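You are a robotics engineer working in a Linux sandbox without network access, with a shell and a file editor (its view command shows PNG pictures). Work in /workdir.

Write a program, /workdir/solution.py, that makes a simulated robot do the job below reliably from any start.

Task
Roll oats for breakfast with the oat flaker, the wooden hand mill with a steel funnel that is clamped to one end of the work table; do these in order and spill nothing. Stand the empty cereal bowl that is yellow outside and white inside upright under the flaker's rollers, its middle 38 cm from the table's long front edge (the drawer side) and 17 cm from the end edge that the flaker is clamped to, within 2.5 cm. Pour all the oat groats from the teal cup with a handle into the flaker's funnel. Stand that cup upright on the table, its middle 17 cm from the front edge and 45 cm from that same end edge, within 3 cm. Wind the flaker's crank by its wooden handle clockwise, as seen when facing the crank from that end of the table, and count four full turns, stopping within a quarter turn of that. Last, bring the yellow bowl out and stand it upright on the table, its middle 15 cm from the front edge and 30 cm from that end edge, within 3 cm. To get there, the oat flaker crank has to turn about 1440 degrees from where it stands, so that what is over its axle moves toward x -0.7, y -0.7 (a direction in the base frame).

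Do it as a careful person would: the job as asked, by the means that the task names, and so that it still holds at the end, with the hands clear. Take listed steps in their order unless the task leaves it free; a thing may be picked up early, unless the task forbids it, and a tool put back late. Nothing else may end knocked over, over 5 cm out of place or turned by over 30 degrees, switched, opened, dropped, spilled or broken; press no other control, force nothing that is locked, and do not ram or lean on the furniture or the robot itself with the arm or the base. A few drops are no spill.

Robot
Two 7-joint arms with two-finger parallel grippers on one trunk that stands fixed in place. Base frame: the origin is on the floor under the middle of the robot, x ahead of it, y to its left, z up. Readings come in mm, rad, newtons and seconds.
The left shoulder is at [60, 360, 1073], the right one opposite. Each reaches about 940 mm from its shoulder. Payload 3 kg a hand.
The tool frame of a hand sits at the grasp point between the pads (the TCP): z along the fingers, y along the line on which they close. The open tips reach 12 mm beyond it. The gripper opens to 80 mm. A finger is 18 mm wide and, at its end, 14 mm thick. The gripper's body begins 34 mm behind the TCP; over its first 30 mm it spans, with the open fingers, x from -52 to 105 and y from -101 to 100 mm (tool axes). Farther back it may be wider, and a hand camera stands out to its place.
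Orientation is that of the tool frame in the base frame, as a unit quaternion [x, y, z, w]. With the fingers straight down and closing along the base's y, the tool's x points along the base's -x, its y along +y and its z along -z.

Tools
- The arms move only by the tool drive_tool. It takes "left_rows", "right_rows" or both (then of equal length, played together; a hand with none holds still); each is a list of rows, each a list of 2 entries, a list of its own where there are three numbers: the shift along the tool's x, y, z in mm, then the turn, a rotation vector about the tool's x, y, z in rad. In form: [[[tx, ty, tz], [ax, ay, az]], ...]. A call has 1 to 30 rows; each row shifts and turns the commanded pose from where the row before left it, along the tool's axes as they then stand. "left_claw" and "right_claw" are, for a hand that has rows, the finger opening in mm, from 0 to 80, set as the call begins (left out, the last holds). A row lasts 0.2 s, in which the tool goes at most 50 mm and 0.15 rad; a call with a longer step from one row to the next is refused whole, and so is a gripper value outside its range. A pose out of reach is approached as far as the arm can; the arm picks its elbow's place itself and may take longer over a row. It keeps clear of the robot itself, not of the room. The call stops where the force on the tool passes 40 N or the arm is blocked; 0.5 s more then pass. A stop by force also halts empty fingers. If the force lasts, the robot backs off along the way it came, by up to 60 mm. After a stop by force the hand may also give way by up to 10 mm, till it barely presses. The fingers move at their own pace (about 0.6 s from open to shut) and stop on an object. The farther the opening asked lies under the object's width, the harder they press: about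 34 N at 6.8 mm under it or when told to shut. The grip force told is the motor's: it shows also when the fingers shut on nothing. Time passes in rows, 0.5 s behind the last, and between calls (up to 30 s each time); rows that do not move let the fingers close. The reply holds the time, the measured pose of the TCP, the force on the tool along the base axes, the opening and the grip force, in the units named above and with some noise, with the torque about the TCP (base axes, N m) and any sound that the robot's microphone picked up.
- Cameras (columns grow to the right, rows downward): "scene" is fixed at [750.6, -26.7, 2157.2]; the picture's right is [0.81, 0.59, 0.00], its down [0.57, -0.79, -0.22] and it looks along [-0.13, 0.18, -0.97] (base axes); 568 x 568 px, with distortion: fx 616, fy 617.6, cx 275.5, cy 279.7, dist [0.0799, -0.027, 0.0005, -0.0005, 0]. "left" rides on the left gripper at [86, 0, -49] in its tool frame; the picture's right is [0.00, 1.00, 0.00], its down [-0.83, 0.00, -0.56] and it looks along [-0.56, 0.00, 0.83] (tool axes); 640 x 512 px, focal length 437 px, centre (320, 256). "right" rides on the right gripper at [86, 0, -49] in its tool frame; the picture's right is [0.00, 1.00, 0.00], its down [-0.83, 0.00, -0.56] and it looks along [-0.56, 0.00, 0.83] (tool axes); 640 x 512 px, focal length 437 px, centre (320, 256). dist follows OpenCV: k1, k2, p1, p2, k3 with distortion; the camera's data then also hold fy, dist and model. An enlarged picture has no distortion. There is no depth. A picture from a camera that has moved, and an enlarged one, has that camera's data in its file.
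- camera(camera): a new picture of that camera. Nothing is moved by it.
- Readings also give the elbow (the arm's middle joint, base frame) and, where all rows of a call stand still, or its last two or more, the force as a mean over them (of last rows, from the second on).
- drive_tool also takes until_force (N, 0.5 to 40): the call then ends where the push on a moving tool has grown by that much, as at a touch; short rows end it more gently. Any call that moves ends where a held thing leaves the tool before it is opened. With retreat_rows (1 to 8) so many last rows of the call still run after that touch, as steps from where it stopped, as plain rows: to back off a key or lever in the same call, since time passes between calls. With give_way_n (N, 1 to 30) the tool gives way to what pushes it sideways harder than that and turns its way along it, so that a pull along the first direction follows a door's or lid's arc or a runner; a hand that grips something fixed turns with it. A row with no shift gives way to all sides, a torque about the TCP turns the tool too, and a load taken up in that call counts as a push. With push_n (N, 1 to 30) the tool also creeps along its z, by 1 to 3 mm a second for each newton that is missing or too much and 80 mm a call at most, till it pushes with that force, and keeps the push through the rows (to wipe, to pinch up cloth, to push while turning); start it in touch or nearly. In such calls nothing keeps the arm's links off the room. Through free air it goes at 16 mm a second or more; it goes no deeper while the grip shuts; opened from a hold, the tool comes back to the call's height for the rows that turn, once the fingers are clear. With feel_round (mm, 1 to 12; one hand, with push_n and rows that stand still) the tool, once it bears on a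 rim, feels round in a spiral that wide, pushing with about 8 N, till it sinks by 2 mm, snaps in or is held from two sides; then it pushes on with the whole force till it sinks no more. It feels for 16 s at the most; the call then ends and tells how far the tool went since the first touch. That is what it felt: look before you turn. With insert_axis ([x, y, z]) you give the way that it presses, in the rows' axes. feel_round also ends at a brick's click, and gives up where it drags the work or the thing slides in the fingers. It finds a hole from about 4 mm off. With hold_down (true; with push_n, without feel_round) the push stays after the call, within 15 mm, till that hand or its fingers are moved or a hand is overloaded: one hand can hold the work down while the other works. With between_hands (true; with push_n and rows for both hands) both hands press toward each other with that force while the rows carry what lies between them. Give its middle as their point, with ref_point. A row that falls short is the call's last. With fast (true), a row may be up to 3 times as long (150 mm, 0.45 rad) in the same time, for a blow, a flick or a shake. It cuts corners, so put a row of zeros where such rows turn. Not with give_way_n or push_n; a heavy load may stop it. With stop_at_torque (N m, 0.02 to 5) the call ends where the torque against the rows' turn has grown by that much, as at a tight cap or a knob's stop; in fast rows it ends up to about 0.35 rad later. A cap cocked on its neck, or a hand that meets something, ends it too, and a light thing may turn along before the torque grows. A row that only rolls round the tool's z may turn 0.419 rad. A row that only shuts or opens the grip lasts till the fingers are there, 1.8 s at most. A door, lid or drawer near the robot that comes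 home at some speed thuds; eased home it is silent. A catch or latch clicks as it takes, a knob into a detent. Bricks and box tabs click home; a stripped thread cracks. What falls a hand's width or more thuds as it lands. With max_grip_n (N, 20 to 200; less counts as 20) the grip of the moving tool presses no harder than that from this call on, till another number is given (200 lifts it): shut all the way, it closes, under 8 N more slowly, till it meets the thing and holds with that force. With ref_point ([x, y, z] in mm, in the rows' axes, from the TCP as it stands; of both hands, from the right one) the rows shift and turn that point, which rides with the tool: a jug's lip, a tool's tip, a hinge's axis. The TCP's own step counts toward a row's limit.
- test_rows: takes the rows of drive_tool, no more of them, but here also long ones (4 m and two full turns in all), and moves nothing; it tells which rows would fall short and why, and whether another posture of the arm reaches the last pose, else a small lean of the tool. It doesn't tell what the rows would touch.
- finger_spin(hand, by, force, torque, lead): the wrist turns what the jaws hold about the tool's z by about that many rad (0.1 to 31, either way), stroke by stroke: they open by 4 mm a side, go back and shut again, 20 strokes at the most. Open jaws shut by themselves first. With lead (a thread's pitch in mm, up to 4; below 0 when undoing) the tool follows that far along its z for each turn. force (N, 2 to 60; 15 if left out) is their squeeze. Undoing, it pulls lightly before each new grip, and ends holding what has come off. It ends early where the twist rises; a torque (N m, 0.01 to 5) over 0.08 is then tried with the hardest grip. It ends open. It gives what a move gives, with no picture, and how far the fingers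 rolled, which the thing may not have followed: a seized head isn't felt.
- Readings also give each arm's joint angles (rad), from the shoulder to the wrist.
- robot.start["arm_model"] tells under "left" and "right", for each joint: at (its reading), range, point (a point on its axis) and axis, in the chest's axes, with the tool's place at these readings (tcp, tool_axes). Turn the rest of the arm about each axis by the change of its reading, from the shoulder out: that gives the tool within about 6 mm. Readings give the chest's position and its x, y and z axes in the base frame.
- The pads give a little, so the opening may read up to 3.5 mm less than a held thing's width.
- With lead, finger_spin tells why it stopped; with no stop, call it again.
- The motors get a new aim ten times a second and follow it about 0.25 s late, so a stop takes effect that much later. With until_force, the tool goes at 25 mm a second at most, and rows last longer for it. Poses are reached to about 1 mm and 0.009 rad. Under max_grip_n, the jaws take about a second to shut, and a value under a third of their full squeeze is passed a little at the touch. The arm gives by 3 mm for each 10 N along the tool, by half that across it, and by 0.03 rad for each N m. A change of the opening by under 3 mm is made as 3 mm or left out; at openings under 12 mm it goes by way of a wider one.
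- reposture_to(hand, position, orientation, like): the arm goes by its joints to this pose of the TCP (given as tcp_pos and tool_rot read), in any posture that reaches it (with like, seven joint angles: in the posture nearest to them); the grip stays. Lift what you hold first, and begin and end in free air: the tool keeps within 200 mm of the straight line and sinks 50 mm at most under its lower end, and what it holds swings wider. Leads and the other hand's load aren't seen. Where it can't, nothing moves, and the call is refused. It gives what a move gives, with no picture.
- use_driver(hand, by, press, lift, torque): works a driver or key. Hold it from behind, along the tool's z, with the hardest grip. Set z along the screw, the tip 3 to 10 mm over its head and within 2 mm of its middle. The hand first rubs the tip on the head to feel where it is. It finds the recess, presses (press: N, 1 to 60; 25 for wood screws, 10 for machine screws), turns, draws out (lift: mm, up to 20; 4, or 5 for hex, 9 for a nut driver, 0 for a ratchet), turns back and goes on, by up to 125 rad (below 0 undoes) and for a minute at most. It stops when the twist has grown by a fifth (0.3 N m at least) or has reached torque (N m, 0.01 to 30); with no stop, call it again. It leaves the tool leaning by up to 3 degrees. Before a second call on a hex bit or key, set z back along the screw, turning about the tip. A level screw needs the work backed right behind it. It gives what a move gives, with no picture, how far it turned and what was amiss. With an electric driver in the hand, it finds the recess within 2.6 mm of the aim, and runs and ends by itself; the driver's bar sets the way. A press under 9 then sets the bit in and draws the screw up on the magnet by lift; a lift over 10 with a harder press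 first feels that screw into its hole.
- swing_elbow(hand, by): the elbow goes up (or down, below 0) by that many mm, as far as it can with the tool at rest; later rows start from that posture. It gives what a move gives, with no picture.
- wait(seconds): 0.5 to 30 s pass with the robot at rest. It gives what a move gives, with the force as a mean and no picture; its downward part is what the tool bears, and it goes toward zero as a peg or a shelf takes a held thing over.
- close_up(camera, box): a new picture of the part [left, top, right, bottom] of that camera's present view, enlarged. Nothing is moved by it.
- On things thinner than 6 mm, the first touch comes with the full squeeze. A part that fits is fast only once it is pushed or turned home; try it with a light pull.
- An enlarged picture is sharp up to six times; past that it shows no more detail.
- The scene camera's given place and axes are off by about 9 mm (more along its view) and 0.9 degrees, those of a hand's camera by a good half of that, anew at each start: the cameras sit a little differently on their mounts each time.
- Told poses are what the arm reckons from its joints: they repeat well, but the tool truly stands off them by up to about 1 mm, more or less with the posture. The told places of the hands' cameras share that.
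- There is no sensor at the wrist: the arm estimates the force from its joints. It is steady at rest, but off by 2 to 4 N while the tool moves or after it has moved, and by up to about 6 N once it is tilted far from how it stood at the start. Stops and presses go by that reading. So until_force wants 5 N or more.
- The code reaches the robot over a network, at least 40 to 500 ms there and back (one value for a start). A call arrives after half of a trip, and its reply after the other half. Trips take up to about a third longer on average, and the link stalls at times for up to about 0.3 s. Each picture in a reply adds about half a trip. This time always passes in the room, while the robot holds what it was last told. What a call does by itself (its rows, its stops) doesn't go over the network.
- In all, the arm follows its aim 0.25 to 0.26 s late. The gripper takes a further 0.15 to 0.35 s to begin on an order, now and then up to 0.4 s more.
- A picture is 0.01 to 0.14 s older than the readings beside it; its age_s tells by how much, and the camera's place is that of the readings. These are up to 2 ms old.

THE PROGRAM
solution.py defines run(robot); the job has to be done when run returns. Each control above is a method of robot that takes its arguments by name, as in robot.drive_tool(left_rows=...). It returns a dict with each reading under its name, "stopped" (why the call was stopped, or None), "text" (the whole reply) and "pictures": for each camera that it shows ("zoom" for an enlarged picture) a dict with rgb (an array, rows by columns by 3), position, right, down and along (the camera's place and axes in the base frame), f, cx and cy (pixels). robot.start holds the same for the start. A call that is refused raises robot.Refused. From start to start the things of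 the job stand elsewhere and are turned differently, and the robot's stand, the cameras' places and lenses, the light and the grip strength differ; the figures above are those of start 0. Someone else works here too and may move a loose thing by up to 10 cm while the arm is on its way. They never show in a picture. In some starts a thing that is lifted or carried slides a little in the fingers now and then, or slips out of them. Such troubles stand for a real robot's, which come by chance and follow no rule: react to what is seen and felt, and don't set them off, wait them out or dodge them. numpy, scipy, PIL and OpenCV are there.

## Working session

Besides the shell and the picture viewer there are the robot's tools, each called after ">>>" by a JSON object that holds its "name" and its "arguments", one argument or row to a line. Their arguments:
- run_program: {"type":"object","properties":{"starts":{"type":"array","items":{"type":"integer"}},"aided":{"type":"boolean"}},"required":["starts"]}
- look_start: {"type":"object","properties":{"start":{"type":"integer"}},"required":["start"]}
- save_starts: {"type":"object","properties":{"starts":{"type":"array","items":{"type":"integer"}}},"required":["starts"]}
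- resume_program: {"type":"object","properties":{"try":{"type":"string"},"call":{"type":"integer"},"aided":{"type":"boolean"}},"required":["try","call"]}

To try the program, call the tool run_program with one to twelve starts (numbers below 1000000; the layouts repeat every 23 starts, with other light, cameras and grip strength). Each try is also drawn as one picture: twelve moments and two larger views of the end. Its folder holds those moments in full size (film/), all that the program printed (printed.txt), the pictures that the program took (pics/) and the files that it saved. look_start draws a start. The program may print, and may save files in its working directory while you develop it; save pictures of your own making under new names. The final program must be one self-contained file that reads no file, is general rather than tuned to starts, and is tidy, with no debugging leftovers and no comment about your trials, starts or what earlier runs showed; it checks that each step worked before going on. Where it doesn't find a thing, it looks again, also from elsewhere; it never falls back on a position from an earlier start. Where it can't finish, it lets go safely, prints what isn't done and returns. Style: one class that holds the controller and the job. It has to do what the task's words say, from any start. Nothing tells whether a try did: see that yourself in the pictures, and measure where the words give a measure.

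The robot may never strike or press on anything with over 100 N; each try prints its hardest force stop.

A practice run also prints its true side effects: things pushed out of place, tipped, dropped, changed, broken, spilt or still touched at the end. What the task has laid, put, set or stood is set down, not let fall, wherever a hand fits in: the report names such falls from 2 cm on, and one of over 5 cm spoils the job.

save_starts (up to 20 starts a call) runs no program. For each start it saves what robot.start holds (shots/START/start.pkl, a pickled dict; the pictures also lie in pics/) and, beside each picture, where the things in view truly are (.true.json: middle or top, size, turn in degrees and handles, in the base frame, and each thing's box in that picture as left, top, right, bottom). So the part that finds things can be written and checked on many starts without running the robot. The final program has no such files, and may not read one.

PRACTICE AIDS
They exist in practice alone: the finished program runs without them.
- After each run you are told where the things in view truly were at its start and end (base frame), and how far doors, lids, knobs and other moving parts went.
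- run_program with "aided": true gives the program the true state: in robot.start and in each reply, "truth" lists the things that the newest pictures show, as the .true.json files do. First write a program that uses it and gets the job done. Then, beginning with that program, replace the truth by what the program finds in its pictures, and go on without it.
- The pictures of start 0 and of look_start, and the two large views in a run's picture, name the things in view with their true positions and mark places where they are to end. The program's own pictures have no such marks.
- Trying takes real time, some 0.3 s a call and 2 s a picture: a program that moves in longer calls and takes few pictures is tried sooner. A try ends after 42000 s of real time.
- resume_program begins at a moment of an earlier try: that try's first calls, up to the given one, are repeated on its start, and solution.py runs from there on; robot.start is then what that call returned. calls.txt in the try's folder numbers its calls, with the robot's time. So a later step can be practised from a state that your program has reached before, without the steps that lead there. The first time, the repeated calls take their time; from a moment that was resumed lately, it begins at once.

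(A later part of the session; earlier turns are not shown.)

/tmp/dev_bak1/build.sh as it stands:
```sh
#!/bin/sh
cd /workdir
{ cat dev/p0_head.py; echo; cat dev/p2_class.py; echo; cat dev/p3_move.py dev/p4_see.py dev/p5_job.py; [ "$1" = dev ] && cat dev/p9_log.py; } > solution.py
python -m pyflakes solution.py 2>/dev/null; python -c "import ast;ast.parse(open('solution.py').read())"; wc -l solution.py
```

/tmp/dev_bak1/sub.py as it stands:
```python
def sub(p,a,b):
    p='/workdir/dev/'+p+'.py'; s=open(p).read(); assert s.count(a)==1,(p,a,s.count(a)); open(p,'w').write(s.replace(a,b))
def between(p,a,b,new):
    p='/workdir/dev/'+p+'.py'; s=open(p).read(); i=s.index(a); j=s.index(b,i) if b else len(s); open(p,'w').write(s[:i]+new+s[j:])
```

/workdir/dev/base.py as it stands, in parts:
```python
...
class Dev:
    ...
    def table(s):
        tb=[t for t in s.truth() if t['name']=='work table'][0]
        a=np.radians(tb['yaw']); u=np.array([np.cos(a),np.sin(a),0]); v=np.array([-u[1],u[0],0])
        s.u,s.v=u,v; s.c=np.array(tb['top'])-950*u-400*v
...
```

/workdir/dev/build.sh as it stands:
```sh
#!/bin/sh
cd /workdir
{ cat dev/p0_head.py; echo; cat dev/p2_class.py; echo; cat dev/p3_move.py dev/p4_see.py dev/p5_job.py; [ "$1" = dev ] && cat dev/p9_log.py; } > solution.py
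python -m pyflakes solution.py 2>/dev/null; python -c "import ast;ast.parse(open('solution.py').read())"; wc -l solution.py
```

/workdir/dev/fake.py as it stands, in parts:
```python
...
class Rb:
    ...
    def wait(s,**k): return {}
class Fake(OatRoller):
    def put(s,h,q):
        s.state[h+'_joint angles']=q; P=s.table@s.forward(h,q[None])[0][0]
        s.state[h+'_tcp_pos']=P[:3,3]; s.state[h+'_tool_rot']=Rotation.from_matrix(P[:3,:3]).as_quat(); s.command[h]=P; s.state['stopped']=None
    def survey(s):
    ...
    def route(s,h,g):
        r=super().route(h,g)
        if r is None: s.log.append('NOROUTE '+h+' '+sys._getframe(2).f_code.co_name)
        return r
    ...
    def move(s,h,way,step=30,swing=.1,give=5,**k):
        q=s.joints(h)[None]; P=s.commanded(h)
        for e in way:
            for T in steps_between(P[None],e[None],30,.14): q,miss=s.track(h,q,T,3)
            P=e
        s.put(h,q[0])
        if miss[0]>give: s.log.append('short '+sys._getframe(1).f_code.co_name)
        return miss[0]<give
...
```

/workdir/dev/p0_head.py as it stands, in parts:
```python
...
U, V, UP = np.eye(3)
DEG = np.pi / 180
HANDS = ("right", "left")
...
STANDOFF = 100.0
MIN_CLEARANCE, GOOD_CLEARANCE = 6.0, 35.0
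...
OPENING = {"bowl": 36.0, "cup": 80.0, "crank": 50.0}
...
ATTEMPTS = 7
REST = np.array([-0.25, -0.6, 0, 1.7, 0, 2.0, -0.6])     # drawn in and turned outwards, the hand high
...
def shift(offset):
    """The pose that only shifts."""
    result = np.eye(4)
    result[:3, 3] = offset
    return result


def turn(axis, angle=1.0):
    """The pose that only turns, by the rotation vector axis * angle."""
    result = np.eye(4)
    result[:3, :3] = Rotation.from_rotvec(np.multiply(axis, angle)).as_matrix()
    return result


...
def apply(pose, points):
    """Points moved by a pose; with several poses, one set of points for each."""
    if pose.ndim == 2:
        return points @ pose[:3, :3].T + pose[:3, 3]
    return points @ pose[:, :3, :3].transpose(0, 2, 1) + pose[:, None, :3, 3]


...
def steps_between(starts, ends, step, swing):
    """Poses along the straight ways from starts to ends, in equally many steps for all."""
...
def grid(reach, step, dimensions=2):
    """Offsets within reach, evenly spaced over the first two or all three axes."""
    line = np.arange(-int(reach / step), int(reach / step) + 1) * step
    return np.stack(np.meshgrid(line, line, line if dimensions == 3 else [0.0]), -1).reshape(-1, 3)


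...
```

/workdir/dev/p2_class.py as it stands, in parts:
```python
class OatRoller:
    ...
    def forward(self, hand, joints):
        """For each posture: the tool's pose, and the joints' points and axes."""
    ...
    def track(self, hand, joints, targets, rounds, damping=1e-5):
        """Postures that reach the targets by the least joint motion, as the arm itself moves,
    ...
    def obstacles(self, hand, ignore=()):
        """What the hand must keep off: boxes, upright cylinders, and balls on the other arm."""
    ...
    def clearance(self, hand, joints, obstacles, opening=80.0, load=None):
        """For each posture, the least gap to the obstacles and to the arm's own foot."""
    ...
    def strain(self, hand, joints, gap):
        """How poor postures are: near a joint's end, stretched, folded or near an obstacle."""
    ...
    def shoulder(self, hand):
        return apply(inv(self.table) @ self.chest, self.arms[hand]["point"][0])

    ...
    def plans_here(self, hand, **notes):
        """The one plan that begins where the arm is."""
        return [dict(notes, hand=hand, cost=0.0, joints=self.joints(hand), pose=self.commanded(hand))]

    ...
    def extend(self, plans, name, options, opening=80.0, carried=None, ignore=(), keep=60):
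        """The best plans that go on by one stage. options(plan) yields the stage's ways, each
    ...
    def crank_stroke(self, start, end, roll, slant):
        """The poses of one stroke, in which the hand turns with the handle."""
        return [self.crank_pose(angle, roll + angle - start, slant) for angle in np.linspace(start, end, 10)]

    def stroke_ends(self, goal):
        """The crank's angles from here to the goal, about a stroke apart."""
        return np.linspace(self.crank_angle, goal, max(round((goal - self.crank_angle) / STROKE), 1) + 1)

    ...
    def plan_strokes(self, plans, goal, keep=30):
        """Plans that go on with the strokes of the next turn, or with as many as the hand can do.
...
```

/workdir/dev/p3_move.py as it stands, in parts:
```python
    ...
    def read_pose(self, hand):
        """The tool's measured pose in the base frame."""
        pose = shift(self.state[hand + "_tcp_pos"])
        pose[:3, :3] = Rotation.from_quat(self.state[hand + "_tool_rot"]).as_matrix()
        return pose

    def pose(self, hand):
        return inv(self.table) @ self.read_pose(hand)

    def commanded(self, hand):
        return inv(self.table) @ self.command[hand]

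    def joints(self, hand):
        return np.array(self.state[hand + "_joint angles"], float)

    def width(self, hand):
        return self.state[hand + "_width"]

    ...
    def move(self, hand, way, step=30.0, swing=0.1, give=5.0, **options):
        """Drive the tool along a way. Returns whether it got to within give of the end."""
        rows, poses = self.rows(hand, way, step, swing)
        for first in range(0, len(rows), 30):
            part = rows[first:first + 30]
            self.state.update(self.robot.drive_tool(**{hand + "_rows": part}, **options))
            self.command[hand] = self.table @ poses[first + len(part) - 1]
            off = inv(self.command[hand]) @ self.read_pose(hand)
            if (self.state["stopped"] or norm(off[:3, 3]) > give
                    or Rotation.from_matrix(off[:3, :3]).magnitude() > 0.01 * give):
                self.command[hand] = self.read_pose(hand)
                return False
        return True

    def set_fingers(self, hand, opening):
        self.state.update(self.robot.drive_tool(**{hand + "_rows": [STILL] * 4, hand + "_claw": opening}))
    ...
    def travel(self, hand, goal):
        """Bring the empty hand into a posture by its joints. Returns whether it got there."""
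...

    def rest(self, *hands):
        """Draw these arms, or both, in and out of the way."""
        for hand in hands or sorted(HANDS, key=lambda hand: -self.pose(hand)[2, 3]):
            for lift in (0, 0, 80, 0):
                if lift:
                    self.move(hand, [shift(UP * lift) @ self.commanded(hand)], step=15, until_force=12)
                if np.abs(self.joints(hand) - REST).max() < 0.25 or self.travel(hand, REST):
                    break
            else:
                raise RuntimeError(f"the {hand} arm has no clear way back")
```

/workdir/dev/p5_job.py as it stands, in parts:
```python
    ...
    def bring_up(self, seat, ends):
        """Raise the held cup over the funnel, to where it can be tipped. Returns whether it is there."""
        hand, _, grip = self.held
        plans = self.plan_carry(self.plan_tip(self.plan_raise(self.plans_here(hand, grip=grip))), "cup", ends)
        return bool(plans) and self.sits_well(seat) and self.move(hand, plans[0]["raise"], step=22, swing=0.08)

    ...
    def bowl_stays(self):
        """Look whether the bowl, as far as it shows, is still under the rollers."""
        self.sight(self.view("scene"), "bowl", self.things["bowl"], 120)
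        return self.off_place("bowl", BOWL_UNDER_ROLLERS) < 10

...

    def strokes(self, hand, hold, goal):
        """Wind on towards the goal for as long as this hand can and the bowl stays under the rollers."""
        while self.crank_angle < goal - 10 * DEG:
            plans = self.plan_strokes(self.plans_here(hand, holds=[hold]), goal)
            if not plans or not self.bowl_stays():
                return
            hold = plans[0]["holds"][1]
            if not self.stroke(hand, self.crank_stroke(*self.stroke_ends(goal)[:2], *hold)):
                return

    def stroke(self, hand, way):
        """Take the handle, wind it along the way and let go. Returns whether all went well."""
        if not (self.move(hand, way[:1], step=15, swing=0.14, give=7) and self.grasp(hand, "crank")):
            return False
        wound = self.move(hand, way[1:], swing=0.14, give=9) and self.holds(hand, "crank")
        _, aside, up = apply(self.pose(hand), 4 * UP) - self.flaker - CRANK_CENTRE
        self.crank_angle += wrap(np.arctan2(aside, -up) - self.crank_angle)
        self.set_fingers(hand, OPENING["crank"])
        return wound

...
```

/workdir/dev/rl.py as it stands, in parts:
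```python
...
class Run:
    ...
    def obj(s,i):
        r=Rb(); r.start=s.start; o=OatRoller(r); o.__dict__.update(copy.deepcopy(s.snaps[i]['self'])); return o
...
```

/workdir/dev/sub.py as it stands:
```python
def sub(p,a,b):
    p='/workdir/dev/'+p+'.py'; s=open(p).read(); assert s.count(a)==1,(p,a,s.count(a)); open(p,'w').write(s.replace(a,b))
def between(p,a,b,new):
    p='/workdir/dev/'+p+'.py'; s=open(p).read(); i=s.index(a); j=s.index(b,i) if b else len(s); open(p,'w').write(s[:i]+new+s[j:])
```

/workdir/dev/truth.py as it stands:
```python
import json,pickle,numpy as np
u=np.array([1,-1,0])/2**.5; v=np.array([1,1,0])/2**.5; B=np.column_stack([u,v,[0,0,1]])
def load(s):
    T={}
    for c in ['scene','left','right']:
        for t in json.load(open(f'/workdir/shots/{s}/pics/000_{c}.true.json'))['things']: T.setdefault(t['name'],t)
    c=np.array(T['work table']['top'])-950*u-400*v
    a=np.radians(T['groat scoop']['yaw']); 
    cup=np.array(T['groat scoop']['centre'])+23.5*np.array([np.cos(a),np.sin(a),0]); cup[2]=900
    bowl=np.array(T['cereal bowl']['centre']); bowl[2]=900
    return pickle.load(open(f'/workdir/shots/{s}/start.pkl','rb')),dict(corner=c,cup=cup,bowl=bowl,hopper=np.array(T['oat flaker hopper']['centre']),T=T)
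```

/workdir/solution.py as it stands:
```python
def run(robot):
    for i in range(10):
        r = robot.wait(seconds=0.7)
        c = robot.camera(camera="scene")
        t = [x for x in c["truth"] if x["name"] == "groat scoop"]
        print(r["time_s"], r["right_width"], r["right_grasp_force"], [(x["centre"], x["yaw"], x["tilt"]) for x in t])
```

```bash
cd /workdir; sh dev/build.sh; tail -25 runs/018_start107/dev.txt | cut -c1-260; cat runs/018_start107/printed.txt | tail -20; ls runs/018_start107
```

```text
1332 solution.py
#154 t330 stroke True 531.5 26.7 off [ 1.   3.  -1.7] F [ -0.4   7.1 -13.8] w 26.7 8.1 [50. 55.] 6 0.5s bowl 0.80
#159 t340 stroke True 590.4 26.7 off [0.8 2.1 2.2] F [ 1.8  2.8 -3.9] w 26.5 7.9 [50. 55.] 6 0.7s bowl 0.81
#164 t350 stroke True 648.8 26.7 off [ 0.4 -3.1  3.4] F [  5.5 -17.8  -0.2] w 26.2 7.6 [50. 55.] 6 0.7s bowl 0.83
#169 t359 stroke True 708.1 26.9 off [ 0.1 -3.2 -0.7] F [  5.1 -17.5  -7.9] w 26.7 7.4 [75. 55.] 6 0.6s bowl 0.89
#174 t369 stroke True 766.4 26.7 off [ 0.3 -2.1 -4.9] F [  4.9  -9.8 -14.6] w 26.7 7.5 [50. 55.] 6 0.8s bowl 0.83
#179 t379 stroke True 827.9 26.9 off [0.3 0.3 0.3] F [  1.6  -4.2 -21. ] w 26.9 7.5 [50. 45.] 6 0.7s bowl 0.87
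#184 t388 stroke True 887.3 26.9 off [ 0.4  3.2 -1.6] F [  1.5   6.2 -13. ] w 26.9 7.5 [50. 55.] 6 0.6s bowl 0.80
#189 t398 stroke True 947.4 26.5 off [1.2 2.5 1.5] F [ 2.1  3.3 -4.7] w 26.5 7.6 [50. 55.] 6 0.8s bowl 0.80
#194 t407 stroke True 1007.1 26.5 off [ 1.6 -2.2  3. ] F [  6.4 -16.8  -0.4] w 26.0 7.4 [75. 55.] 6 1.1s bowl 0.83
#199 t416 stroke True 1068.0 26.7 off [ 0.6 -2.4 -0.3] F [  3.3 -14.6  -6.8] w 26.7 7.2 [75. 55.] 6 0.5s bowl 0.88
#204 t427 stroke True 1128.1 26.7 off [ 1.2 -1.  -4.2] F [  2.4  -6.8 -21.4] w 26.7 7.3 [50. 55.] 6 0.6s bowl 0.82
#209 t436 stroke True 1190.7 26.9 off [ 1.5  0.4 -0.2] F [  1.4  -5.9 -23. ] w 26.9 6.6 [50. 45.] 5 0.4s bowl 0.88
#214 t445 stroke True 1251.8 26.5 off [ 2.1  2.9 -1.4] F [  0.4   8.3 -12.2] w 26.5 6.7 [50. 55.] 4 0.2s bowl 0.80
#219 t454 stroke True 1312.5 26.5 off [2.6 3.7 3.1] F [ 1.2  3.9 -3. ] w 26.2 6.0 [50. 55.] 3 0.2s bowl 0.80
#224 t463 stroke True 1375.5 26.5 off [ 1.1 -3.4  1.7] F [  3.3 -18.9  -2.2] w 26.2 5.4 [50. 55.] 2 0.1s bowl 0.84
#229 t472 stroke True 1440.9 26.7 off [ 1.6 -1.8 -1.4] F [  4.  -13.6  -8.4] w 26.7 6.4 [75. 55.] 1 0.0s bowl 0.89
#231 t474 MOVE SHORT withdraw right [31.9 31.  37.3] [-0.3, -5.3, -7.1] w 49.7
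#231 t474 TRAVEL right False 2.15 rest
#231 t474 TRAVEL right False 2.15 rest
   #232 t480.5 drive_tool stopped in row 3 (right hand): the force on the tool changed by as much as was asked; the commanded pose now lies on the row's line, as far along as the tool got
#232 t480 MOVE SHORT rest right [ -0.6   0.3 -54.4] [1.2, -3.3, -12.6] w 50.4
#232 t480 TRAVEL right False 2.15 rest
#232 t480 TRAVEL right False 2.15 rest
#232 t480 ROUTE drawn right [[1.3, 0.9, 0.2, 1.8, -2.2, 2.2, -1.6], [1.2, 0.6, 0.5, 2.2, -1.6, 2.1, -1.5], [-0.3, -0.8, 0.4, 2.0, -0.4, 2.0, -1.0], [-0.2, -0.6, 0.0, 1.7, 0.0, 2.0, -0.6]]
#236 t494 end 1598s real
Stopped: the right arm has no clear way back. Not done: winding the crank; bringing the bowl out.
calls.txt
dev.txt
film
film.png
log.pkl
pics
printed.txt
solution.py
```

```bash
cd /workdir; cat > /tmp/a.py <<'E'
exec(open('/workdir/dev/rl.py').read())
R=Run('018_start107')
for x in R.log[-8:]:
    n,name,k,rep=x
    print(n,name,{a:(len(b) if 'rows' in a else b) for a,b in k.items()},rep.get('stopped'),np.round(rep.get('right_joint angles',[]),2).tolist(),np.round(rep.get('left_joint angles',[]),2).tolist(),rep.get('right_tcp_pos'))
o=R.obj(len(R.snaps)-1)
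for x in R.log[-6:]:
    if 'right_width' in x[3]:
        o.state.update(x[3]); q=o.joints('right')
        print(x[0],o.clearance('right',q[None],o.obstacles('right'),50),o.clearance('right',q[None],o.obstacles('right',('crank',)),50), o.pose('right')[:3,3], o.pose('right')[:3,2])
print(o.shoulder('left'),o.shoulder('right'),o.flaker, o.table[:3,3])
print(o.arms['right']['range'])
E
python /tmp/a.py
```

```text
229 drive_tool {'right_rows': 4, 'right_claw': 50.0} None [1.21, 0.94, 0.16, 1.74, -2.19, 2.19, -1.56] [-0.26, -0.6, 0.0, 1.7, 0.0, 2.0, -0.6] [386.6, 217.3, 970.8]
230 drive_tool {'right_rows': 4, 'right_claw': 50.0} None [1.21, 0.94, 0.16, 1.74, -2.19, 2.19, -1.56] [-0.26, -0.6, 0.0, 1.7, 0.0, 2.0, -0.6] [386.6, 217.3, 970.8]
231 drive_tool {'right_rows': 6} None [1.26, 1.0, 0.18, 1.7, -2.15, 2.24, -1.54] [-0.26, -0.6, 0.0, 1.7, 0.0, 2.0, -0.6] [354.3, 221.2, 944.2]
232 drive_tool {'right_rows': 6, 'until_force': 12} stopped in row 3 (right hand): the force on the tool changed by as much as was asked; the commanded pose now lies on the row's line, as far along as the tool got [1.26, 0.93, 0.17, 1.75, -2.15, 2.22, -1.57] [-0.26, -0.6, 0.0, 1.7, 0.0, 2.0, -0.6] [354.1, 221.8, 969.8]
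233 reposture_to {'hand': 'right', 'position': [247.45495416683167, 90.12515181292281, 939.9310468160729], 'like': [1.1941713315711828, 0.6253488788666566, 0.47049629043944163, 2.2189218580707424, -1.6139555800334828, 2.119892288797032, -1.5365911127586822], 'orientation': [0.5287290171703176, 0.30199601201100923, 0.6290859398658287, 0.48321311591748345]} None [1.19, 0.62, 0.48, 2.22, -1.62, 2.12, -1.54] [-0.26, -0.6, 0.0, 1.7, 0.0, 2.0, -0.6] [247.7, 89.6, 940.1]
234 reposture_to {'hand': 'right', 'position': [442.42013121486553, -194.43597202318318, 1199.1622040887682], 'like': [0.4226937922656342, -0.07354959305452557, 0.4459638544250621, 2.1019046972797764, -0.9968911751406433, 2.0390978447527974, -1.2828886607944807], 'orientation': [0.6799648941517464, -0.37568894346312354, 0.39850958032362943, 0.4875404340883443]} None [0.51, -0.07, 0.36, 2.1, -1.0, 2.04, -1.28] [-0.26, -0.6, 0.0, 1.7, 0.0, 2.0, -0.6] [442.5, -194.8, 1199.2]
235 reposture_to {'hand': 'right', 'position': [318.9618635774657, -367.1114955875016, 1374.6948768362595], 'like': [-0.3487837470399143, -0.7724480649757077, 0.42143141841068255, 1.9848875364888108, -0.37982677024780365, 1.9583034007085627, -1.0291862088302792], 'orientation': [-0.3885076232095404, 0.8647619407422729, -0.25927024447171504, -0.1844655872603576]} None [-0.34, -0.77, 0.42, 1.98, -0.38, 1.96, -1.02] [-0.26, -0.6, 0.0, 1.7, 0.0, 2.0, -0.6] [318.5, -367.5, 1375.0]
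236 reposture_to {'hand': 'right', 'position': [341.9497812486496, -432.06120440782036, 1425.0600478645833], 'like': [-0.25, -0.6, 0.0, 1.7, 0.0, 2.0, -0.6], 'orientation': [-0.17401099495406386, 0.9845228932207769, -0.008618350548047922, 0.018988691190244295]} None [-0.26, -0.6, 0.0, 1.7, 0.01, 2.0, -0.61] [-0.26, -0.6, 0.0, 1.7, 0.0, 2.0, -0.6] [342.4, -431.8, 1424.8]
231 [1.5] [1.5] [-106.6  380.1   44.5] [0.6 0.5 0.6]
232 [12.4] [16.] [-107.2  380.4   70.1] [0.6 0.5 0.6]
233 [49.4] [49.4] [-89.3 211.7  40.4] [0.8 0.6 0.3]
234 [27.2] [27.2] [249.4 147.6 299.5] [ 0.8 -0.6 -0.2]
235 [250.3] [250.3] [283.4 -62.3 475.3] [ 0.3 -0.5 -0.8]
236 [322.4] [322.4] [345.7 -91.  525.1] [ 0.  0. -1.]
[-413.   270.8  173.4] [  94.9 -239.5  173.4] [ 79.7 400.6   0. ] [ 161.7 -123.4  899.7]
[[-2.9  2.9]
 [-1.7  1.7]
 [-2.9  2.9]
 [ 0.1  3. ]
 [-2.9  2.9]
 [-0.6  3.1]
 [-3.6  2.1]]
```

View /workdir/runs/018_start107/film.png

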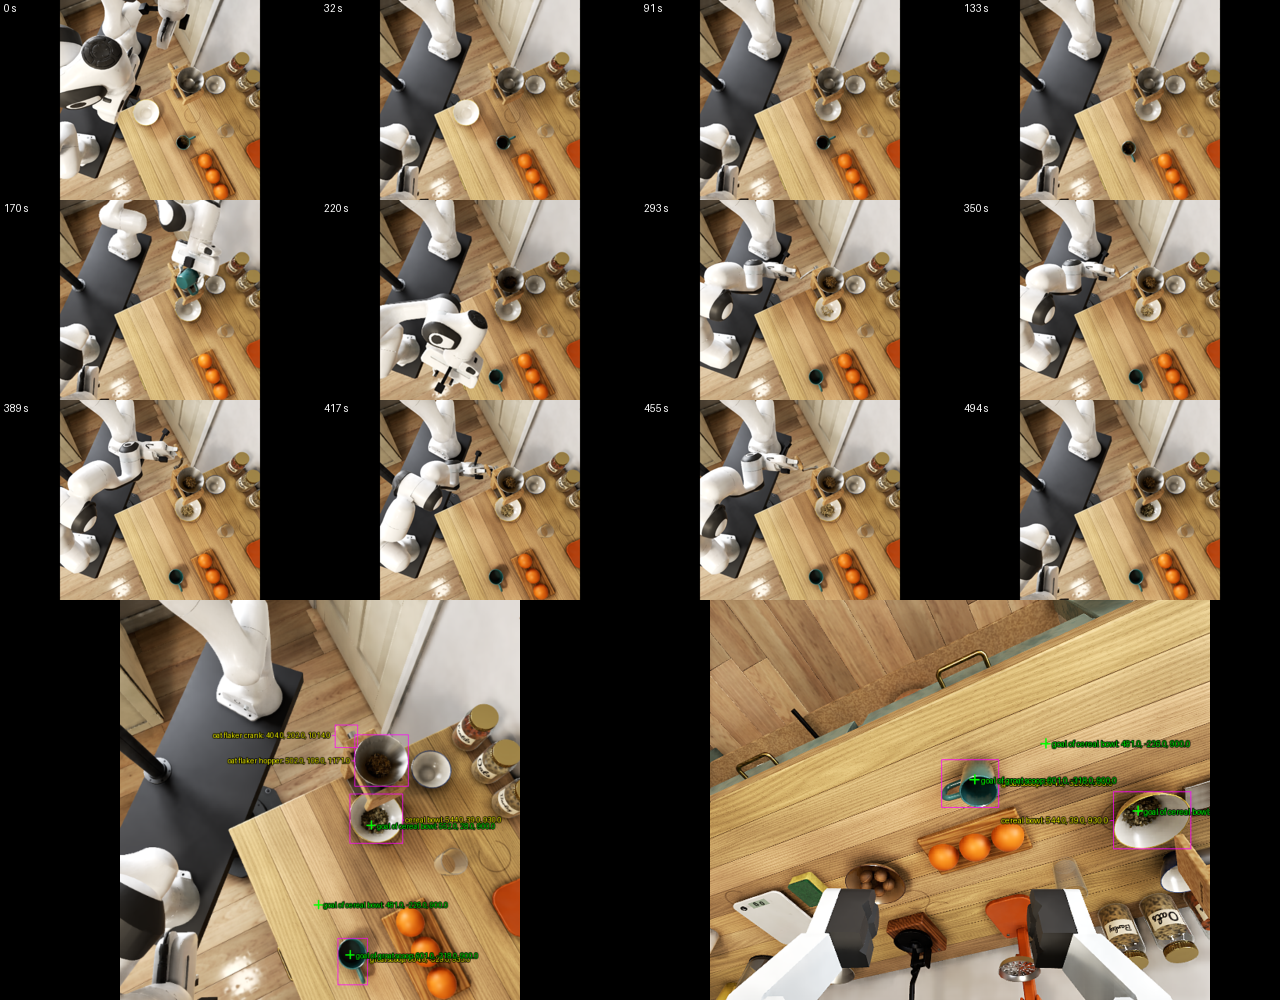

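```bash
cd /workdir; cat runs/018_start107/printed.txt; ls runs/018_start107/film
```

```text
Stopped: the right arm has no clear way back. Not done: winding the crank; bringing the bowl out.
00_0s.png
01_32s.png
02_91s.png
03_133s.png
04_170s.png
05_220s.png
06_293s.png
07_350s.png
08_389s.png
09_417s.png
10_455s.png
11_494s.png
```

```bash
cd /workdir; grep -l "left the" runs/*/dev.txt | while read f; do echo "== $f"; grep -B4 -A2 "left the" $f | cut -c1-190; done 2>/dev/null | tail -120
```

```text
== runs/013_start23/dev.txt
#104 t200 grasp left cup True 67.7 45.4 [-3.3, 0.3, -1.5]
#107 t202 held cup lifted w68.8 (289.6,181.2,35.4 h32 t0.2)  TRUE [296.6 175.1  35. ] h27 t1 ERR [13.  18.8 34.5]
#108 t202 slide 8.5 SLID
#109 t202 held cup slide w68.8 (289.6,181.2,35.4 h32 t0.2)  TRUE [295.9 174.4  35. ] h27 t0 ERR [13.7 19.5 34.5]
   #110 t209.5 drive_tool stopped in row 1 (left hand): the held thing left the tool; the commanded pose is now the measured one
#110 t210 MOVE SHORT set_down left [-10.3 -13.8   0.1] [-2.0, 0.1, -1.2] w 0.0
#110 t210 LOST cup (286.9,175.7,92.5 h69 t110.1)
== runs/018_start130/dev.txt
#87 t162 grasp right cup True 68.2 25.3 [1.7, 0.9, 0.7]
#90 t164 held cup lifted w67.3 (298.8,196.5,34.6 h92 t0.1)  TRUE [298.8 219.7  72. ] h92 t2 ERR [-0.8  1.7 -1.8]
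#91 t164 slide 2.2 
#92 t164 held cup slide w67.3 (298.8,196.5,34.6 h92 t0.1)  TRUE [298.8 219.7  72. ] h92 t2 ERR [-0.8  1.7 -1.8]
   #93 t168.1 drive_tool stopped in row 5 (right hand): the held thing left the tool; the commanded pose is now the measured one
#93 t168 MOVE SHORT bring_up right [ 168.2 -180.9 -200.3] [0.1, 0.1, 0.5] w 17.1
#94 t183 LOST cup (304.1,189.5,93.6 h126 t110.1)
== runs/018_start133/dev.txt
#59 t110 plan pour ('left', 5.36, '(440.6,166.6,0.0 h20 t0.0)') 8s
#64 t126 sight left cup True 0.95 (298.2,198.0,0.0 h62 t0.0)  TRUE [308.7 218.3  35. ] h60 t0 ERR [ 0.2  4.8 -0.9]
#66 t128 sight left cup True 0.99 (298.7,198.5,0.0 h62 t0.0)  TRUE [308.7 218.3  35. ] h60 t0 ERR [ 0.7  5.3 -0.9]
#68 t132 grasp left cup True 70.6 23.8 [-4.4, -0.7, 0.0]
   #70 t133.9 drive_tool stopped in row 4 (left hand): the held thing left the tool; the commanded pose is now the measured one
#70 t134 MOVE SHORT lift left [-0.3 -0.1 -0.2] [-3.6, -1.3, -0.6] w 36.0
#71 t134 held cup lifted w36.0 (299.1,198.5,34.8 h63 t0.1)  TRUE [308.7 207.   35. ] h55 t0 ERR [ 0.8 16.8 33.9]
```

```bash
cd /workdir; grep -h "grasp .* cup True" runs/01[3-8]*/dev.txt | wc -l; for f in runs/01[2-8]*/dev.txt; do [ -f $f ] && grep -E "grasp .* cup|slide [0-9]|LOST|SLID" $f | sed "s#^#$(basename $(dirname $f)) #" | awk '{ if ($4=="grasp") printf "\n%s %s w%s F%s", $1, $5, $8, $9; else if ($4=="slide") printf " slide %s", $5; else printf " %s %s %s", $4,$5,$6 }'; done | sort -t F -k2 -n | head -130
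```

```text
68

018_start118 right w67.7 F20.1 slide 0.8 slide 1.2
015_start68 right w67.6 F20.9 slide 0.2 slide 0.2
015_start68 right w66.5 F21.4
018_start119 right w66.2 F21.4
018_start119 left w67.7 F22.1 slide 0.2 slide 0.2
013_start31 right w67.6 F22.4 slide 0.2 slide 0.5
018_start119 right w66.2 F22.5
013_start27 left w67.6 F22.8 slide 0.5 slide 0.2
013_start27 right w66.5 F22.8
015_start55 right w68.0 F22.9 slide 0.2 slide 0.2
013_start27 right w66.5 F23.0
015_start47 right w68.0 F23.0 slide 0.2 slide 0.2
013_start26 right w67.8 F23.2 slide 0.0 slide 0.2
018_start133 left w70.6 F23.8 LOST cup (294.7,191.2,92.6
018_start133 right w66.6 F23.8
018_start135 right w66.5 F23.8
018_start133 left w67.7 F23.9 slide 0.2 slide 3.5
012_start13 right w67.7 F24.5
018_start135 left w70.7 F24.5 slide 0.0 slide 0.0
012_start12 right w67.8 F24.6
015_start64 right w66.2 F24.7
013_start32 right w67.9 F24.9 slide 0.5 slide 0.2
017_start130 left w70.4 F24.9 slide 0.0 slide 0.2
017_start130 right w66.7 F25.0
015_start64 left w70.6 F25.1 slide 0.5 slide 0.5
018_start130 right w66.7 F25.1
018_start130 right w68.2 F25.3 slide 2.2 LOST cup (304.1,189.5,93.6
012_start18 left w70.6 F26.0
012_start18 right w66.2 F26.4
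012_start18 right w67.3 F26.4
013_start28 right w67.9 F26.5 slide 0.2 slide 0.8
013_start29 right w67.7 F27.8 slide 0.2 slide 0.2
015_start57 right w66.6 F28.2
015_start57 right w67.7 F28.2 slide 0.2 slide 0.0
013_start25 right w67.5 F28.9 slide 0.2 slide 0.5
012_start9 right w68.2 F30.9
018_start115 left w67.6 F30.9 slide 0.2 slide 0.8
012_start16 right w67.6 F31.3
013_start34 right w67.6 F31.4 slide 0.5 slide 0.2
018_start115 right w67.0 F31.4
012_start7 right w67.7 F32.5
013_start34 right w66.7 F32.5
018_start107 right w66.9 F33.5
017_start107 right w67.6 F33.6
017_start107 right w68.3 F33.7 slide 0.2 slide 1.0
018_start107 left w67.6 F34.0 slide 0.5 slide 0.8 release z6.2 SLID
013_start24 right w67.8 F34.8 slide 0.2 slide 0.5
015_start49 right w67.8 F35.4 slide 0.2 slide 0.5
015_start69 right w67.2 F36.7
018_start153 right w66.4 F36.8
018_start153 right w67.6 F36.8 slide 7.0 release z20.1 SLID
012_start19 right w67.5 F37.2
015_start69 right w67.2 F37.3
018_start153 right w67.6 F37.3 slide 0.5 slide 1.0
015_start69 left w67.5 F37.4 slide 0.5 slide 0.0
012_start17 right w67.7 F37.7
012_start22 right w66.3 F37.7
018_start120 right w68.2 F37.7 slide 0.0 slide 0.2
012_start21 right w67.5 F38.1
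012_start22 right w67.7 F38.5
018_start136 right w67.5 F38.6 slide 0.2 slide 0.2
018_start116 right w68.3 F39.3 slide 0.0 slide 1.0
015_start72 right w67.6 F40.3 slide 0.2 slide 0.2
015_start50 left w67.3 F40.7 slide 0.2 slide 0.5
015_start50 right w66.6 F41.2
015_start50 right w66.6 F41.2
015_start48 right w67.8 F42.2 slide 0.5 slide 0.5
012_start20 left w67.4 F42.5
012_start20 right w66.4 F42.7
013_start33 left w67.6 F43.2 slide 0.2 slide 0.0
013_start33 right w66.8 F43.3
013_start33 right w68.2 F43.4
013_start30 right w67.9 F43.8 slide 0.0 slide 0.2
015_start60 left w67.3 F43.8 slide 0.5 slide 0.2
018_start129 left w67.5 F43.9 slide 0.2 slide 0.2 release z8.3 SLID
015_start46 right w67.3 F44.0
018_start129 right w66.4 F44.2
015_start46 left w67.6 F44.3 slide 0.2 slide 0.5
015_start60 right w66.2 F44.3
013_start23 left w67.3 F45.0 slide 10.0 release z22.9 SLID
012_start15 right w67.5 F45.1
013_start23 right w67.3 F45.1
012_start15 right w67.1 F45.2
013_start23 left w67.7 F45.3 slide 0.5 slide 0.2
013_start23 left w67.7 F45.4 slide 8.5 LOST cup (286.9,175.7,92.5
```

```bash
cd /workdir; cat > /tmp/a.py <<'E'
exec(open('/workdir/dev/rl.py').read())
R=Run('018_start130')
for x in R.log:
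    if 86<=x[0]<=94:
        n,name,k,rep=x
        print(n,name,{a:(np.round(np.array(b).reshape(-1,6),3).tolist() if 'rows' in a else b) for a,b in k.items()},rep.get('stopped'),rep.get('right_width'),rep.get('right_tcp_pos'),rep.get('time_s'))
        if n==93: rows=k['right_rows']
open('/workdir/solution.py','w').write(f'''
import numpy as np
ROWS={rows!r}
def run(robot):
    r=robot.start; print(r['time_s'],r['right_width'],r['right_tcp_pos'])
    rows=[[list(np.array(t)/4),list(np.array(a)/4)] for t,a in ROWS for _ in range(4)]
    for i in range(0,len(rows),4):
        r=robot.drive_tool(right_rows=rows[i:i+4]); print(i//4+1,r['time_s'],r['right_width'],r['right_tcp_pos'],r['right_wrist_force'],r['stopped'])
        if r['stopped']: break
''')
E
python /tmp/a.py; sed -n 85,97p runs/018_start130/calls.txt | cut -c1-150
```

```text
86 drive_tool {'right_rows': [[0.361, -2.15, 0.992, -0.033, -0.0, 0.012], [0.0, -0.0, 11.25, -0.0, 0.0, -0.0], [0.0, -0.0, 11.25, -0.0, 0.0, -0.0], [0.0, 0.0, 11.25, -0.0, 0.0, -0.0], [0.0, 0.0, 11.25, -0.0, 0.0, -0.0]], 'until_force': 10} None 79.7 [512.6, -199.3, 958.5] 160.4
87 drive_tool {'right_rows': [[0, 0, 0, 0, 0, 0], [0, 0, 0, 0, 0, 0], [0, 0, 0, 0, 0, 0], [0, 0, 0, 0, 0, 0]], 'right_claw': 0} None 68.2 [512.5, -199.3, 958.5] 162.3
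88 camera {'camera': 'right'} None None None None
89 drive_tool {'right_rows': [[8.222, 0.0, -2.993, -0.0, 0.0, -0.0], [8.222, 0.0, -2.993, -0.0, 0.0, -0.0], [8.222, 0.0, -2.993, -0.0, 0.0, -0.0], [8.222, 0.0, -2.993, -0.0, 0.0, -0.0]]} None 67.3 [512.6, -198.5, 993.1] 163.8
90 camera {'camera': 'scene'} None None None None
91 camera {'camera': 'right'} None None None None
92 camera {'camera': 'scene'} None None None None
93 drive_tool {'right_rows': [[17.407, 0.044, -6.322, 0.0, -0.0, 0.001], [17.406, 0.03, -6.326, 0.0, -0.0, 0.001], [17.404, 0.016, -6.33, 0.0, -0.0, 0.001], [20.553, -0.365, -1.528, 0.033, -0.0, -0.012], [20.556, -0.169, -1.52, 0.033, -0.0, -0.012], [20.557, 0.027, -1.52, 0.033, -0.0, -0.012], [20.555, 0.223, -1.526, 0.033, -0.0, -0.012], [20.551, 0.419, -1.538, 0.033, -0.0, -0.012], [20.545, 0.614, -1.556, 0.033, -0.0, -0.012], [20.537, 0.808, -1.581, 0.033, -0.0, -0.012], [20.526, 1.001, -1.613, 0.033, -0.0, -0.012], [20.512, 1.193, -1.65, 0.033, -0.0, -0.012], [20.497, 1.383, -1.694, 0.033, -0.0, -0.012], [20.479, 1.572, -1.744, 0.033, -0.0, -0.012], [20.459, 1.759, -1.801, 0.033, -0.0, -0.012], [6.886, 6.684, 18.836, 0.011, -0.0, -0.004], [6.859, 6.917, 18.761, 0.011, -0.0, -0.004], [6.832, 7.149, 18.684, 0.011, -0.0, -0.004], [6.803, 7.38, 18.605, 0.011, -0.0, -0.004], [6.774, 7.61, 18.523, 0.011, -0.0, -0.004], [6.744, 7.839, 18.438, 0.011, -0.0, -0.004], [6.712, 8.067, 18.351, 0.011, -0.0, -0.004], [6.68, 8.294, 18.261, 0.011, -0.0, -0.004], [6.647, 8.519, 18.169, 0.011, -0.0, -0.004]]} stopped in row 5 (right hand): the held thing left the tool; the commanded pose is now the measured one 17.1 [513.0, -188.1, 1086.2] 168.1
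94 drive_tool {'right_rows': [[-0.086, -0.089, -0.166, -0.001, 0.003, -0.001], [-17.828, 0.048, 5.213, -0.01, 0.0, 0.003], [-17.828, 0.06, 5.213, -0.01, 0.0, 0.003], [-17.828, 0.072, 5.213, -0.01, 0.0, 0.003], [-17.828, 0.085, 5.214, -0.01, 0.0, 0.003], [-17.828, 0.097, 5.214, -0.01, 0.0, 0.003], [-2.064, 0.334, -5.663, -0.048, 0.0, 0.017]]} None 0.0 [512.6, -200.1, 994.1] 182.7
85 157.8 s camera
86 160.4 s drive_tool
87 162.3 s drive_tool
88 162.4 s camera
89 163.8 s drive_tool
90 163.9 s camera
91 166.3 s camera
92 166.4 s camera
93 168.1 s drive_tool
94 182.7 s drive_tool
95 184.5 s drive_tool
96 186.2 s reposture_to
97 187.9 s reposture_to
```

>>> {"name": "resume_program", "arguments": {
  "try": "018_start130",
  "call": 92
}}

```text
start 130: the program ran to its end; ended at 169 s after 2 calls; force stops 0; side effects: none; picture: runs/020_start130/film.png
truly, at the start (base frame, mm): cereal bowl middle [337.0, -57.0, 930.0], turned 31.0 degrees; work table top [1117.0, -509.0, 900.0], turned -45.0 degrees; groat scoop middle [589.0, -128.0, 935.0], turned -135.0 degrees; oat flaker hopper middle [502.0, 106.0, 1171.0], turned -135.0 degrees; oat flaker crank middle [404.0, 202.0, 1014.0], turned to 0.0 degrees (shut 0.0, open 360.0)
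truly, at the end (base frame, mm): cereal bowl middle [546.0, 43.0, 930.0], turned -19.0 degrees; work table top [1117.0, -509.0, 900.0], turned -45.0 degrees; groat scoop middle [527.0, -186.0, 935.0], turned -129.0 degrees; oat flaker hopper middle [502.0, 106.0, 1171.0], turned -135.0 degrees; oat flaker crank middle [404.0, 202.0, 1014.0], turned to 0.0 degrees (shut 0.0, open 360.0); orange half middle [714.0, -191.0, 932.0], turned -135.0 degrees; orange half middle [771.0, -247.0, 932.0], turned -135.0 degrees; cutting board middle [771.0, -247.0, 907.0], turned -45.0 degrees; left work table drawer middle [618.0, -231.0, 759.0], slid to 0.0 (shut 0.0, open 429.0); juice glass middle [764.0, -14.0, 945.0], turned -135.0 degrees; orange half middle [827.0, -304.0, 932.0], turned -135.0 degrees; porridge bowl middle [647.0, 216.0, 931.0], turned -58.0 degrees
truly, parts that move: oat flaker crank turns from 0 (shut) to 360 (open) degrees: 0 at the start, 0 to 0 on the way, 0 at the end; left work table drawer slides from 0 (shut) to 429 (open) mm: 0 at the start, 0 to 0 on the way, 0 at the end
166.4 68.2 [512.8, -198.8, 992.9]
1 167.9 68.2 [512.6, -198.5, 1012.1] [1.5, -1.6, -1.6] None
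2 169.2 37.8 [512.9, -198.7, 1030.6] [1.4, -0.8, 0.9] stopped in row 4 (right hand): the held thing left the tool; the commanded pose is now the measured one
```

```bash
cd /workdir; rm -rf /tmp/dev_bak2; cp -r dev /tmp/dev_bak2; cat > /tmp/e.py <<'E'
exec(open('/workdir/dev/sub.py').read())
sub('p3_move','''                self.command[hand] = self.read_pose(hand)
                return False
        return True

    def set_fingers''','''                if self.held:       # fingers that have lost it take a moment to shut
                    self.state.update(self.robot.wait(seconds=0.7))
                self.command[hand] = self.read_pose(hand)
                return False
        return True

    def set_fingers''')
between('p3_move','    def rest(self, *hands):',None,'''    def ease_off(self, hand):
        """Shift the hand a little to where it has most room, on a way that brings it no nearer to things."""
        obstacles, opening = self.obstacles(hand), self.width(hand)
        ends = np.array([shift(offset) @ self.commanded(hand) for offset in grid(70, 35, 3)])
        joints = np.tile(self.joints(hand), (len(ends), 1))
        least = min(self.clearance(hand, joints[:1], obstacles, opening)[0] - 1, GOOD_CLEARANCE)
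        clear = np.ones(len(ends), bool)
        for targets in steps_between(np.tile(self.commanded(hand), (len(ends), 1, 1)), ends, 10, 1):
            joints, miss = self.track(hand, joints, targets, 3)
            gaps = self.clearance(hand, joints, obstacles, opening)
            clear &= (gaps > least) & (miss < 2)
        if clear.any():
            self.move(hand, [ends[clear][gaps[clear].argmax()]], step=15, until_force=12)

    def rest(self, *hands):
        """Draw these arms, or both, in and out of the way."""
        for hand in hands or sorted(HANDS, key=lambda hand: -self.pose(hand)[2, 3]):
            for attempt in range(ATTEMPTS):
                if attempt:
                    self.ease_off(hand)
                if np.abs(self.joints(hand) - REST).max() < 0.25 or self.travel(hand, REST):
                    break
            else:
                raise RuntimeError(f"the {hand} arm has no clear way back")
''')
sub('p5_job','''self.move(hand, plans[0]["raise"], step=22, swing=0.08)''','''self.move(hand, plans[0]["raise"], step=8, swing=0.05)''')
between('p5_job','    def strokes(self, hand, hold, goal):','    def stroke(self, hand, way):','''    def strokes(self, hand, hold, goal):
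        """Wind on towards the goal for as long as this hand can and the bowl stays under the rollers.
        Then roll the open fingers round the handle till there is room behind them."""
        while self.crank_angle < goal - 10 * DEG:
            plans = self.plan_strokes(self.plans_here(hand, holds=[hold]), goal)
            if not plans or not self.bowl_stays():
                break
            hold = plans[0]["holds"][1]
            if not self.stroke(hand, self.crank_stroke(*self.stroke_ends(goal)[:2], *hold)):
                return
        for plan in self.plan_leave(hand)[:1]:
            self.move(hand, plan["leave"][:1], step=15, swing=0.14, give=7)

''')
open('/workdir/dev/p2_class.py','a').write('''
    def plan_leave(self, hand):
        """Plans that roll the open fingers round the crank's handle and draw them back from it."""
        def ways(plan):
            handle = shift(apply(plan["pose"], 4 * UP))
            for roll in np.arange(-120, 61, 30) * DEG:
                rolled = handle @ turn(U, roll) @ inv(handle) @ plan["pose"]
                yield 0, [rolled, rolled @ shift(-STANDOFF * UP)], {}

        plans = self.extend(self.plans_here(hand), "leave", ways, OPENING["crank"], ignore=("crank",))
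        return sorted(plans, key=lambda plan: plan["cost"] + self.strain(
            hand, plan["joints"][None], self.clearance(hand, plan["joints"][None], self.obstacles(hand)))[0])
''')
E
python /tmp/e.py; tail -c 900 dev/p2_class.py; sh dev/build.sh
cat > /tmp/a.py <<'E'
exec(open('/workdir/dev/rl.py').read())
R=Run('018_start107')
o=R.obj(len(R.snaps)-1)
st={x[0]:x[3] for x in R.log}
o.state.update(st[230]); o.command['right']=o.read_pose('right'); o.crank_angle=8*np.pi
for p in o.plan_leave('right'):
    q=p['joints'][None]; print(round(p['cost'],2),p['pose'][:3,3],p['pose'][:3,2],o.clearance('right',q,o.obstacles('right'),50))
def put(s,h,q):
    s.state[h+'_joint angles']=q; P=s.table@s.forward(h,q[None])[0][0]
    s.state[h+'_tcp_pos']=P[:3,3]; s.state[h+'_tool_rot']=Rotation.from_matrix(P[:3,:3]).as_quat(); s.command[h]=P; s.state['stopped']=None
put(o,'right',o.plan_leave('right')[0]['joints'])
print([o.route('right',REST) is not None for _ in range(5)])
o.state.update(st[231]); o.command['right']=o.read_pose('right')
def mv(h,way,**k):
    q=o.joints(h)[None]
    for T in steps_between(o.commanded(h)[None],way[0][None],10,1): q,_=o.track(h,q,T,3)
    put(o,h,q[0]); print('moved',o.pose(h)[:3,3],o.clearance(h,q,o.obstacles(h),50))
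o.move=mv
for k in range(3):
    print([o.route('right',REST) is not None for _ in range(4)]); o.ease_off('right')
E
python /tmp/a.py
```

```text
ank",), keep=keep)
            undone = len(angles) - 1 - done
            furthest = [dict(plan, cost=6 * plan["cost"] / done + 10 * undone) for plan in plans] or furthest
        return furthest

    def plan_leave(self, hand):
        """Plans that roll the open fingers round the crank's handle and draw them back from it."""
        def ways(plan):
            handle = shift(apply(plan["pose"], 4 * UP))
            for roll in np.arange(-120, 61, 30) * DEG:
                rolled = handle @ turn(U, roll) @ inv(handle) @ plan["pose"]
                yield 0, [rolled, rolled @ shift(-STANDOFF * UP)], {}

        plans = self.extend(self.plans_here(hand), "leave", ways, OPENING["crank"], ignore=("crank",))
        return sorted(plans, key=lambda plan: plan["cost"] + self.strain(
            hand, plan["joints"][None], self.clearance(hand, plan["joints"][None], self.obstacles(hand)))[0])
1362 solution.py
1.57 [-138.5  318.1   86.3] [ 0.6  0.8 -0.1] [14.]
2.11 [-138.5  335.7  126.6] [ 0.6  0.6 -0.5] [8.5]
[True, True, True, True, True]
[False, False, True, True]
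moved [-106.6  310.1   79.5] [36.8]
[True, True, True, True]
moved [-71.6 240.1 114.5] [70.1]
[True, True, True, True]
moved [-36.6 170.1 184.5] [117.4]
```

```bash
cd /workdir; cat > /tmp/e.py <<'E'
exec(open('/workdir/dev/sub.py').read())
between('p2_class','''        plans = self.extend(self.plans_here(hand), "leave"''',None,'''        return self.extend(self.plans_here(hand), "leave", ways, OPENING["crank"], ignore=("crank",))
''')
E
python /tmp/e.py; sh dev/build.sh dev; export OMP_NUM_THREADS=1
(timeout 560 python dev/fake.py 38 61 84 23 24 25 26 27 > /tmp/f1.txt 2>&1 &  timeout 560 python dev/fake.py 15 107 130 28 29 30 31 32 > /tmp/f2.txt 2>&1; wait); cat /tmp/f1.txt /tmp/f2.txt
```

```text
1494 solution.py
38 stand [502. 106.] bowl [103.  98.] cup [339. 280.] 55s Done | tran r0.9, pour l5.6, tran l3.5, pour r2.6, wind r8.9, tran r0.7
61 stand [502. 106.] bowl [78. 88.] cup [208. 283.] 45s Done | tran NONE, tran r0.3, tran r1.6, pour r2.6, wind r8.9, tran r0.7
84 stand [502. 106.] bowl [116.  83.] cup [354. 193.] 29s Done | tran r1.2, pour r2.6, wind r8.9, tran r0.6
23 stand [750. 283.] bowl [171. 146.] cup [387.  72.] 41s Done | tran r1.6, pour l14.2, tran r2.6, pour l3.9, wind l2.6, tran r2.1
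24 stand [573. 177.] bowl [119. 152.] cup [243.  48.] 32s Done | tran r0.9, pour r4.3, wind l4.2, tran r0.9
25 stand [644. 177.] bowl [ 97. 206.] cup [483.  75.] 32s Done | tran r0.9, pour r3.2, wind l2.7, tran r0.8
26 stand [573. 106.] bowl [147. 217.] cup [298.  36.] 35s Done | tran r0.9, pour r3.0, wind l4.7, tran r0.8
27 stand [785. 106.] bowl [152. 137.] cup [486. 130.] 54s Done | tran r0.7, pour r6.2, tran r3.2, pour l4.6, tran r0.2, wind l2.5, tran r0.8
15 stand [502. 106.] bowl [ 79. 168.] cup [307. 273.] 58s Done | tran r1.3, pour l5.1, tran r2.7, pour r2.6, wind r8.9, tran r1.2
107 stand [502. 106.] bowl [ 68. 106.] cup [232. 243.] 46s Done | tran NONE, tran r0.2, tran r2.0, pour r2.6, wind r8.9, tran r1.0
130 stand [502. 106.] bowl [112. 116.] cup [316. 244.] 32s Done | tran r1.2, pour l4.7, wind r8.9, tran r1.0
28 stand [573. 106.] bowl [291. 166.] cup [482. 127.] 35s Done | tran r0.7, pour r4.2, wind l4.7, tran r0.8
29 stand [714. 106.] bowl [261. 186.] cup [364.  96.] 30s Done | tran r0.8, pour r3.3, wind l2.6, tran r0.8
30 stand [573. 177.] bowl [258. 224.] cup [635. 202.] 19s Stopped: the cup could not be emptied into the funnel. Not done: pouri | tran r0.7, pour NONE, tran NONE, tran NONE
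31 stand [573. 177.] bowl [167. 152.] cup [307. 105.] 33s Done | tran r1.1, pour r3.0, wind l4.2, tran r0.7
32 stand [573. 177.] bowl [114. 183.] cup [274. 114.] 33s Done | tran r1.7, pour r3.1, wind l4.2, tran r0.5
```

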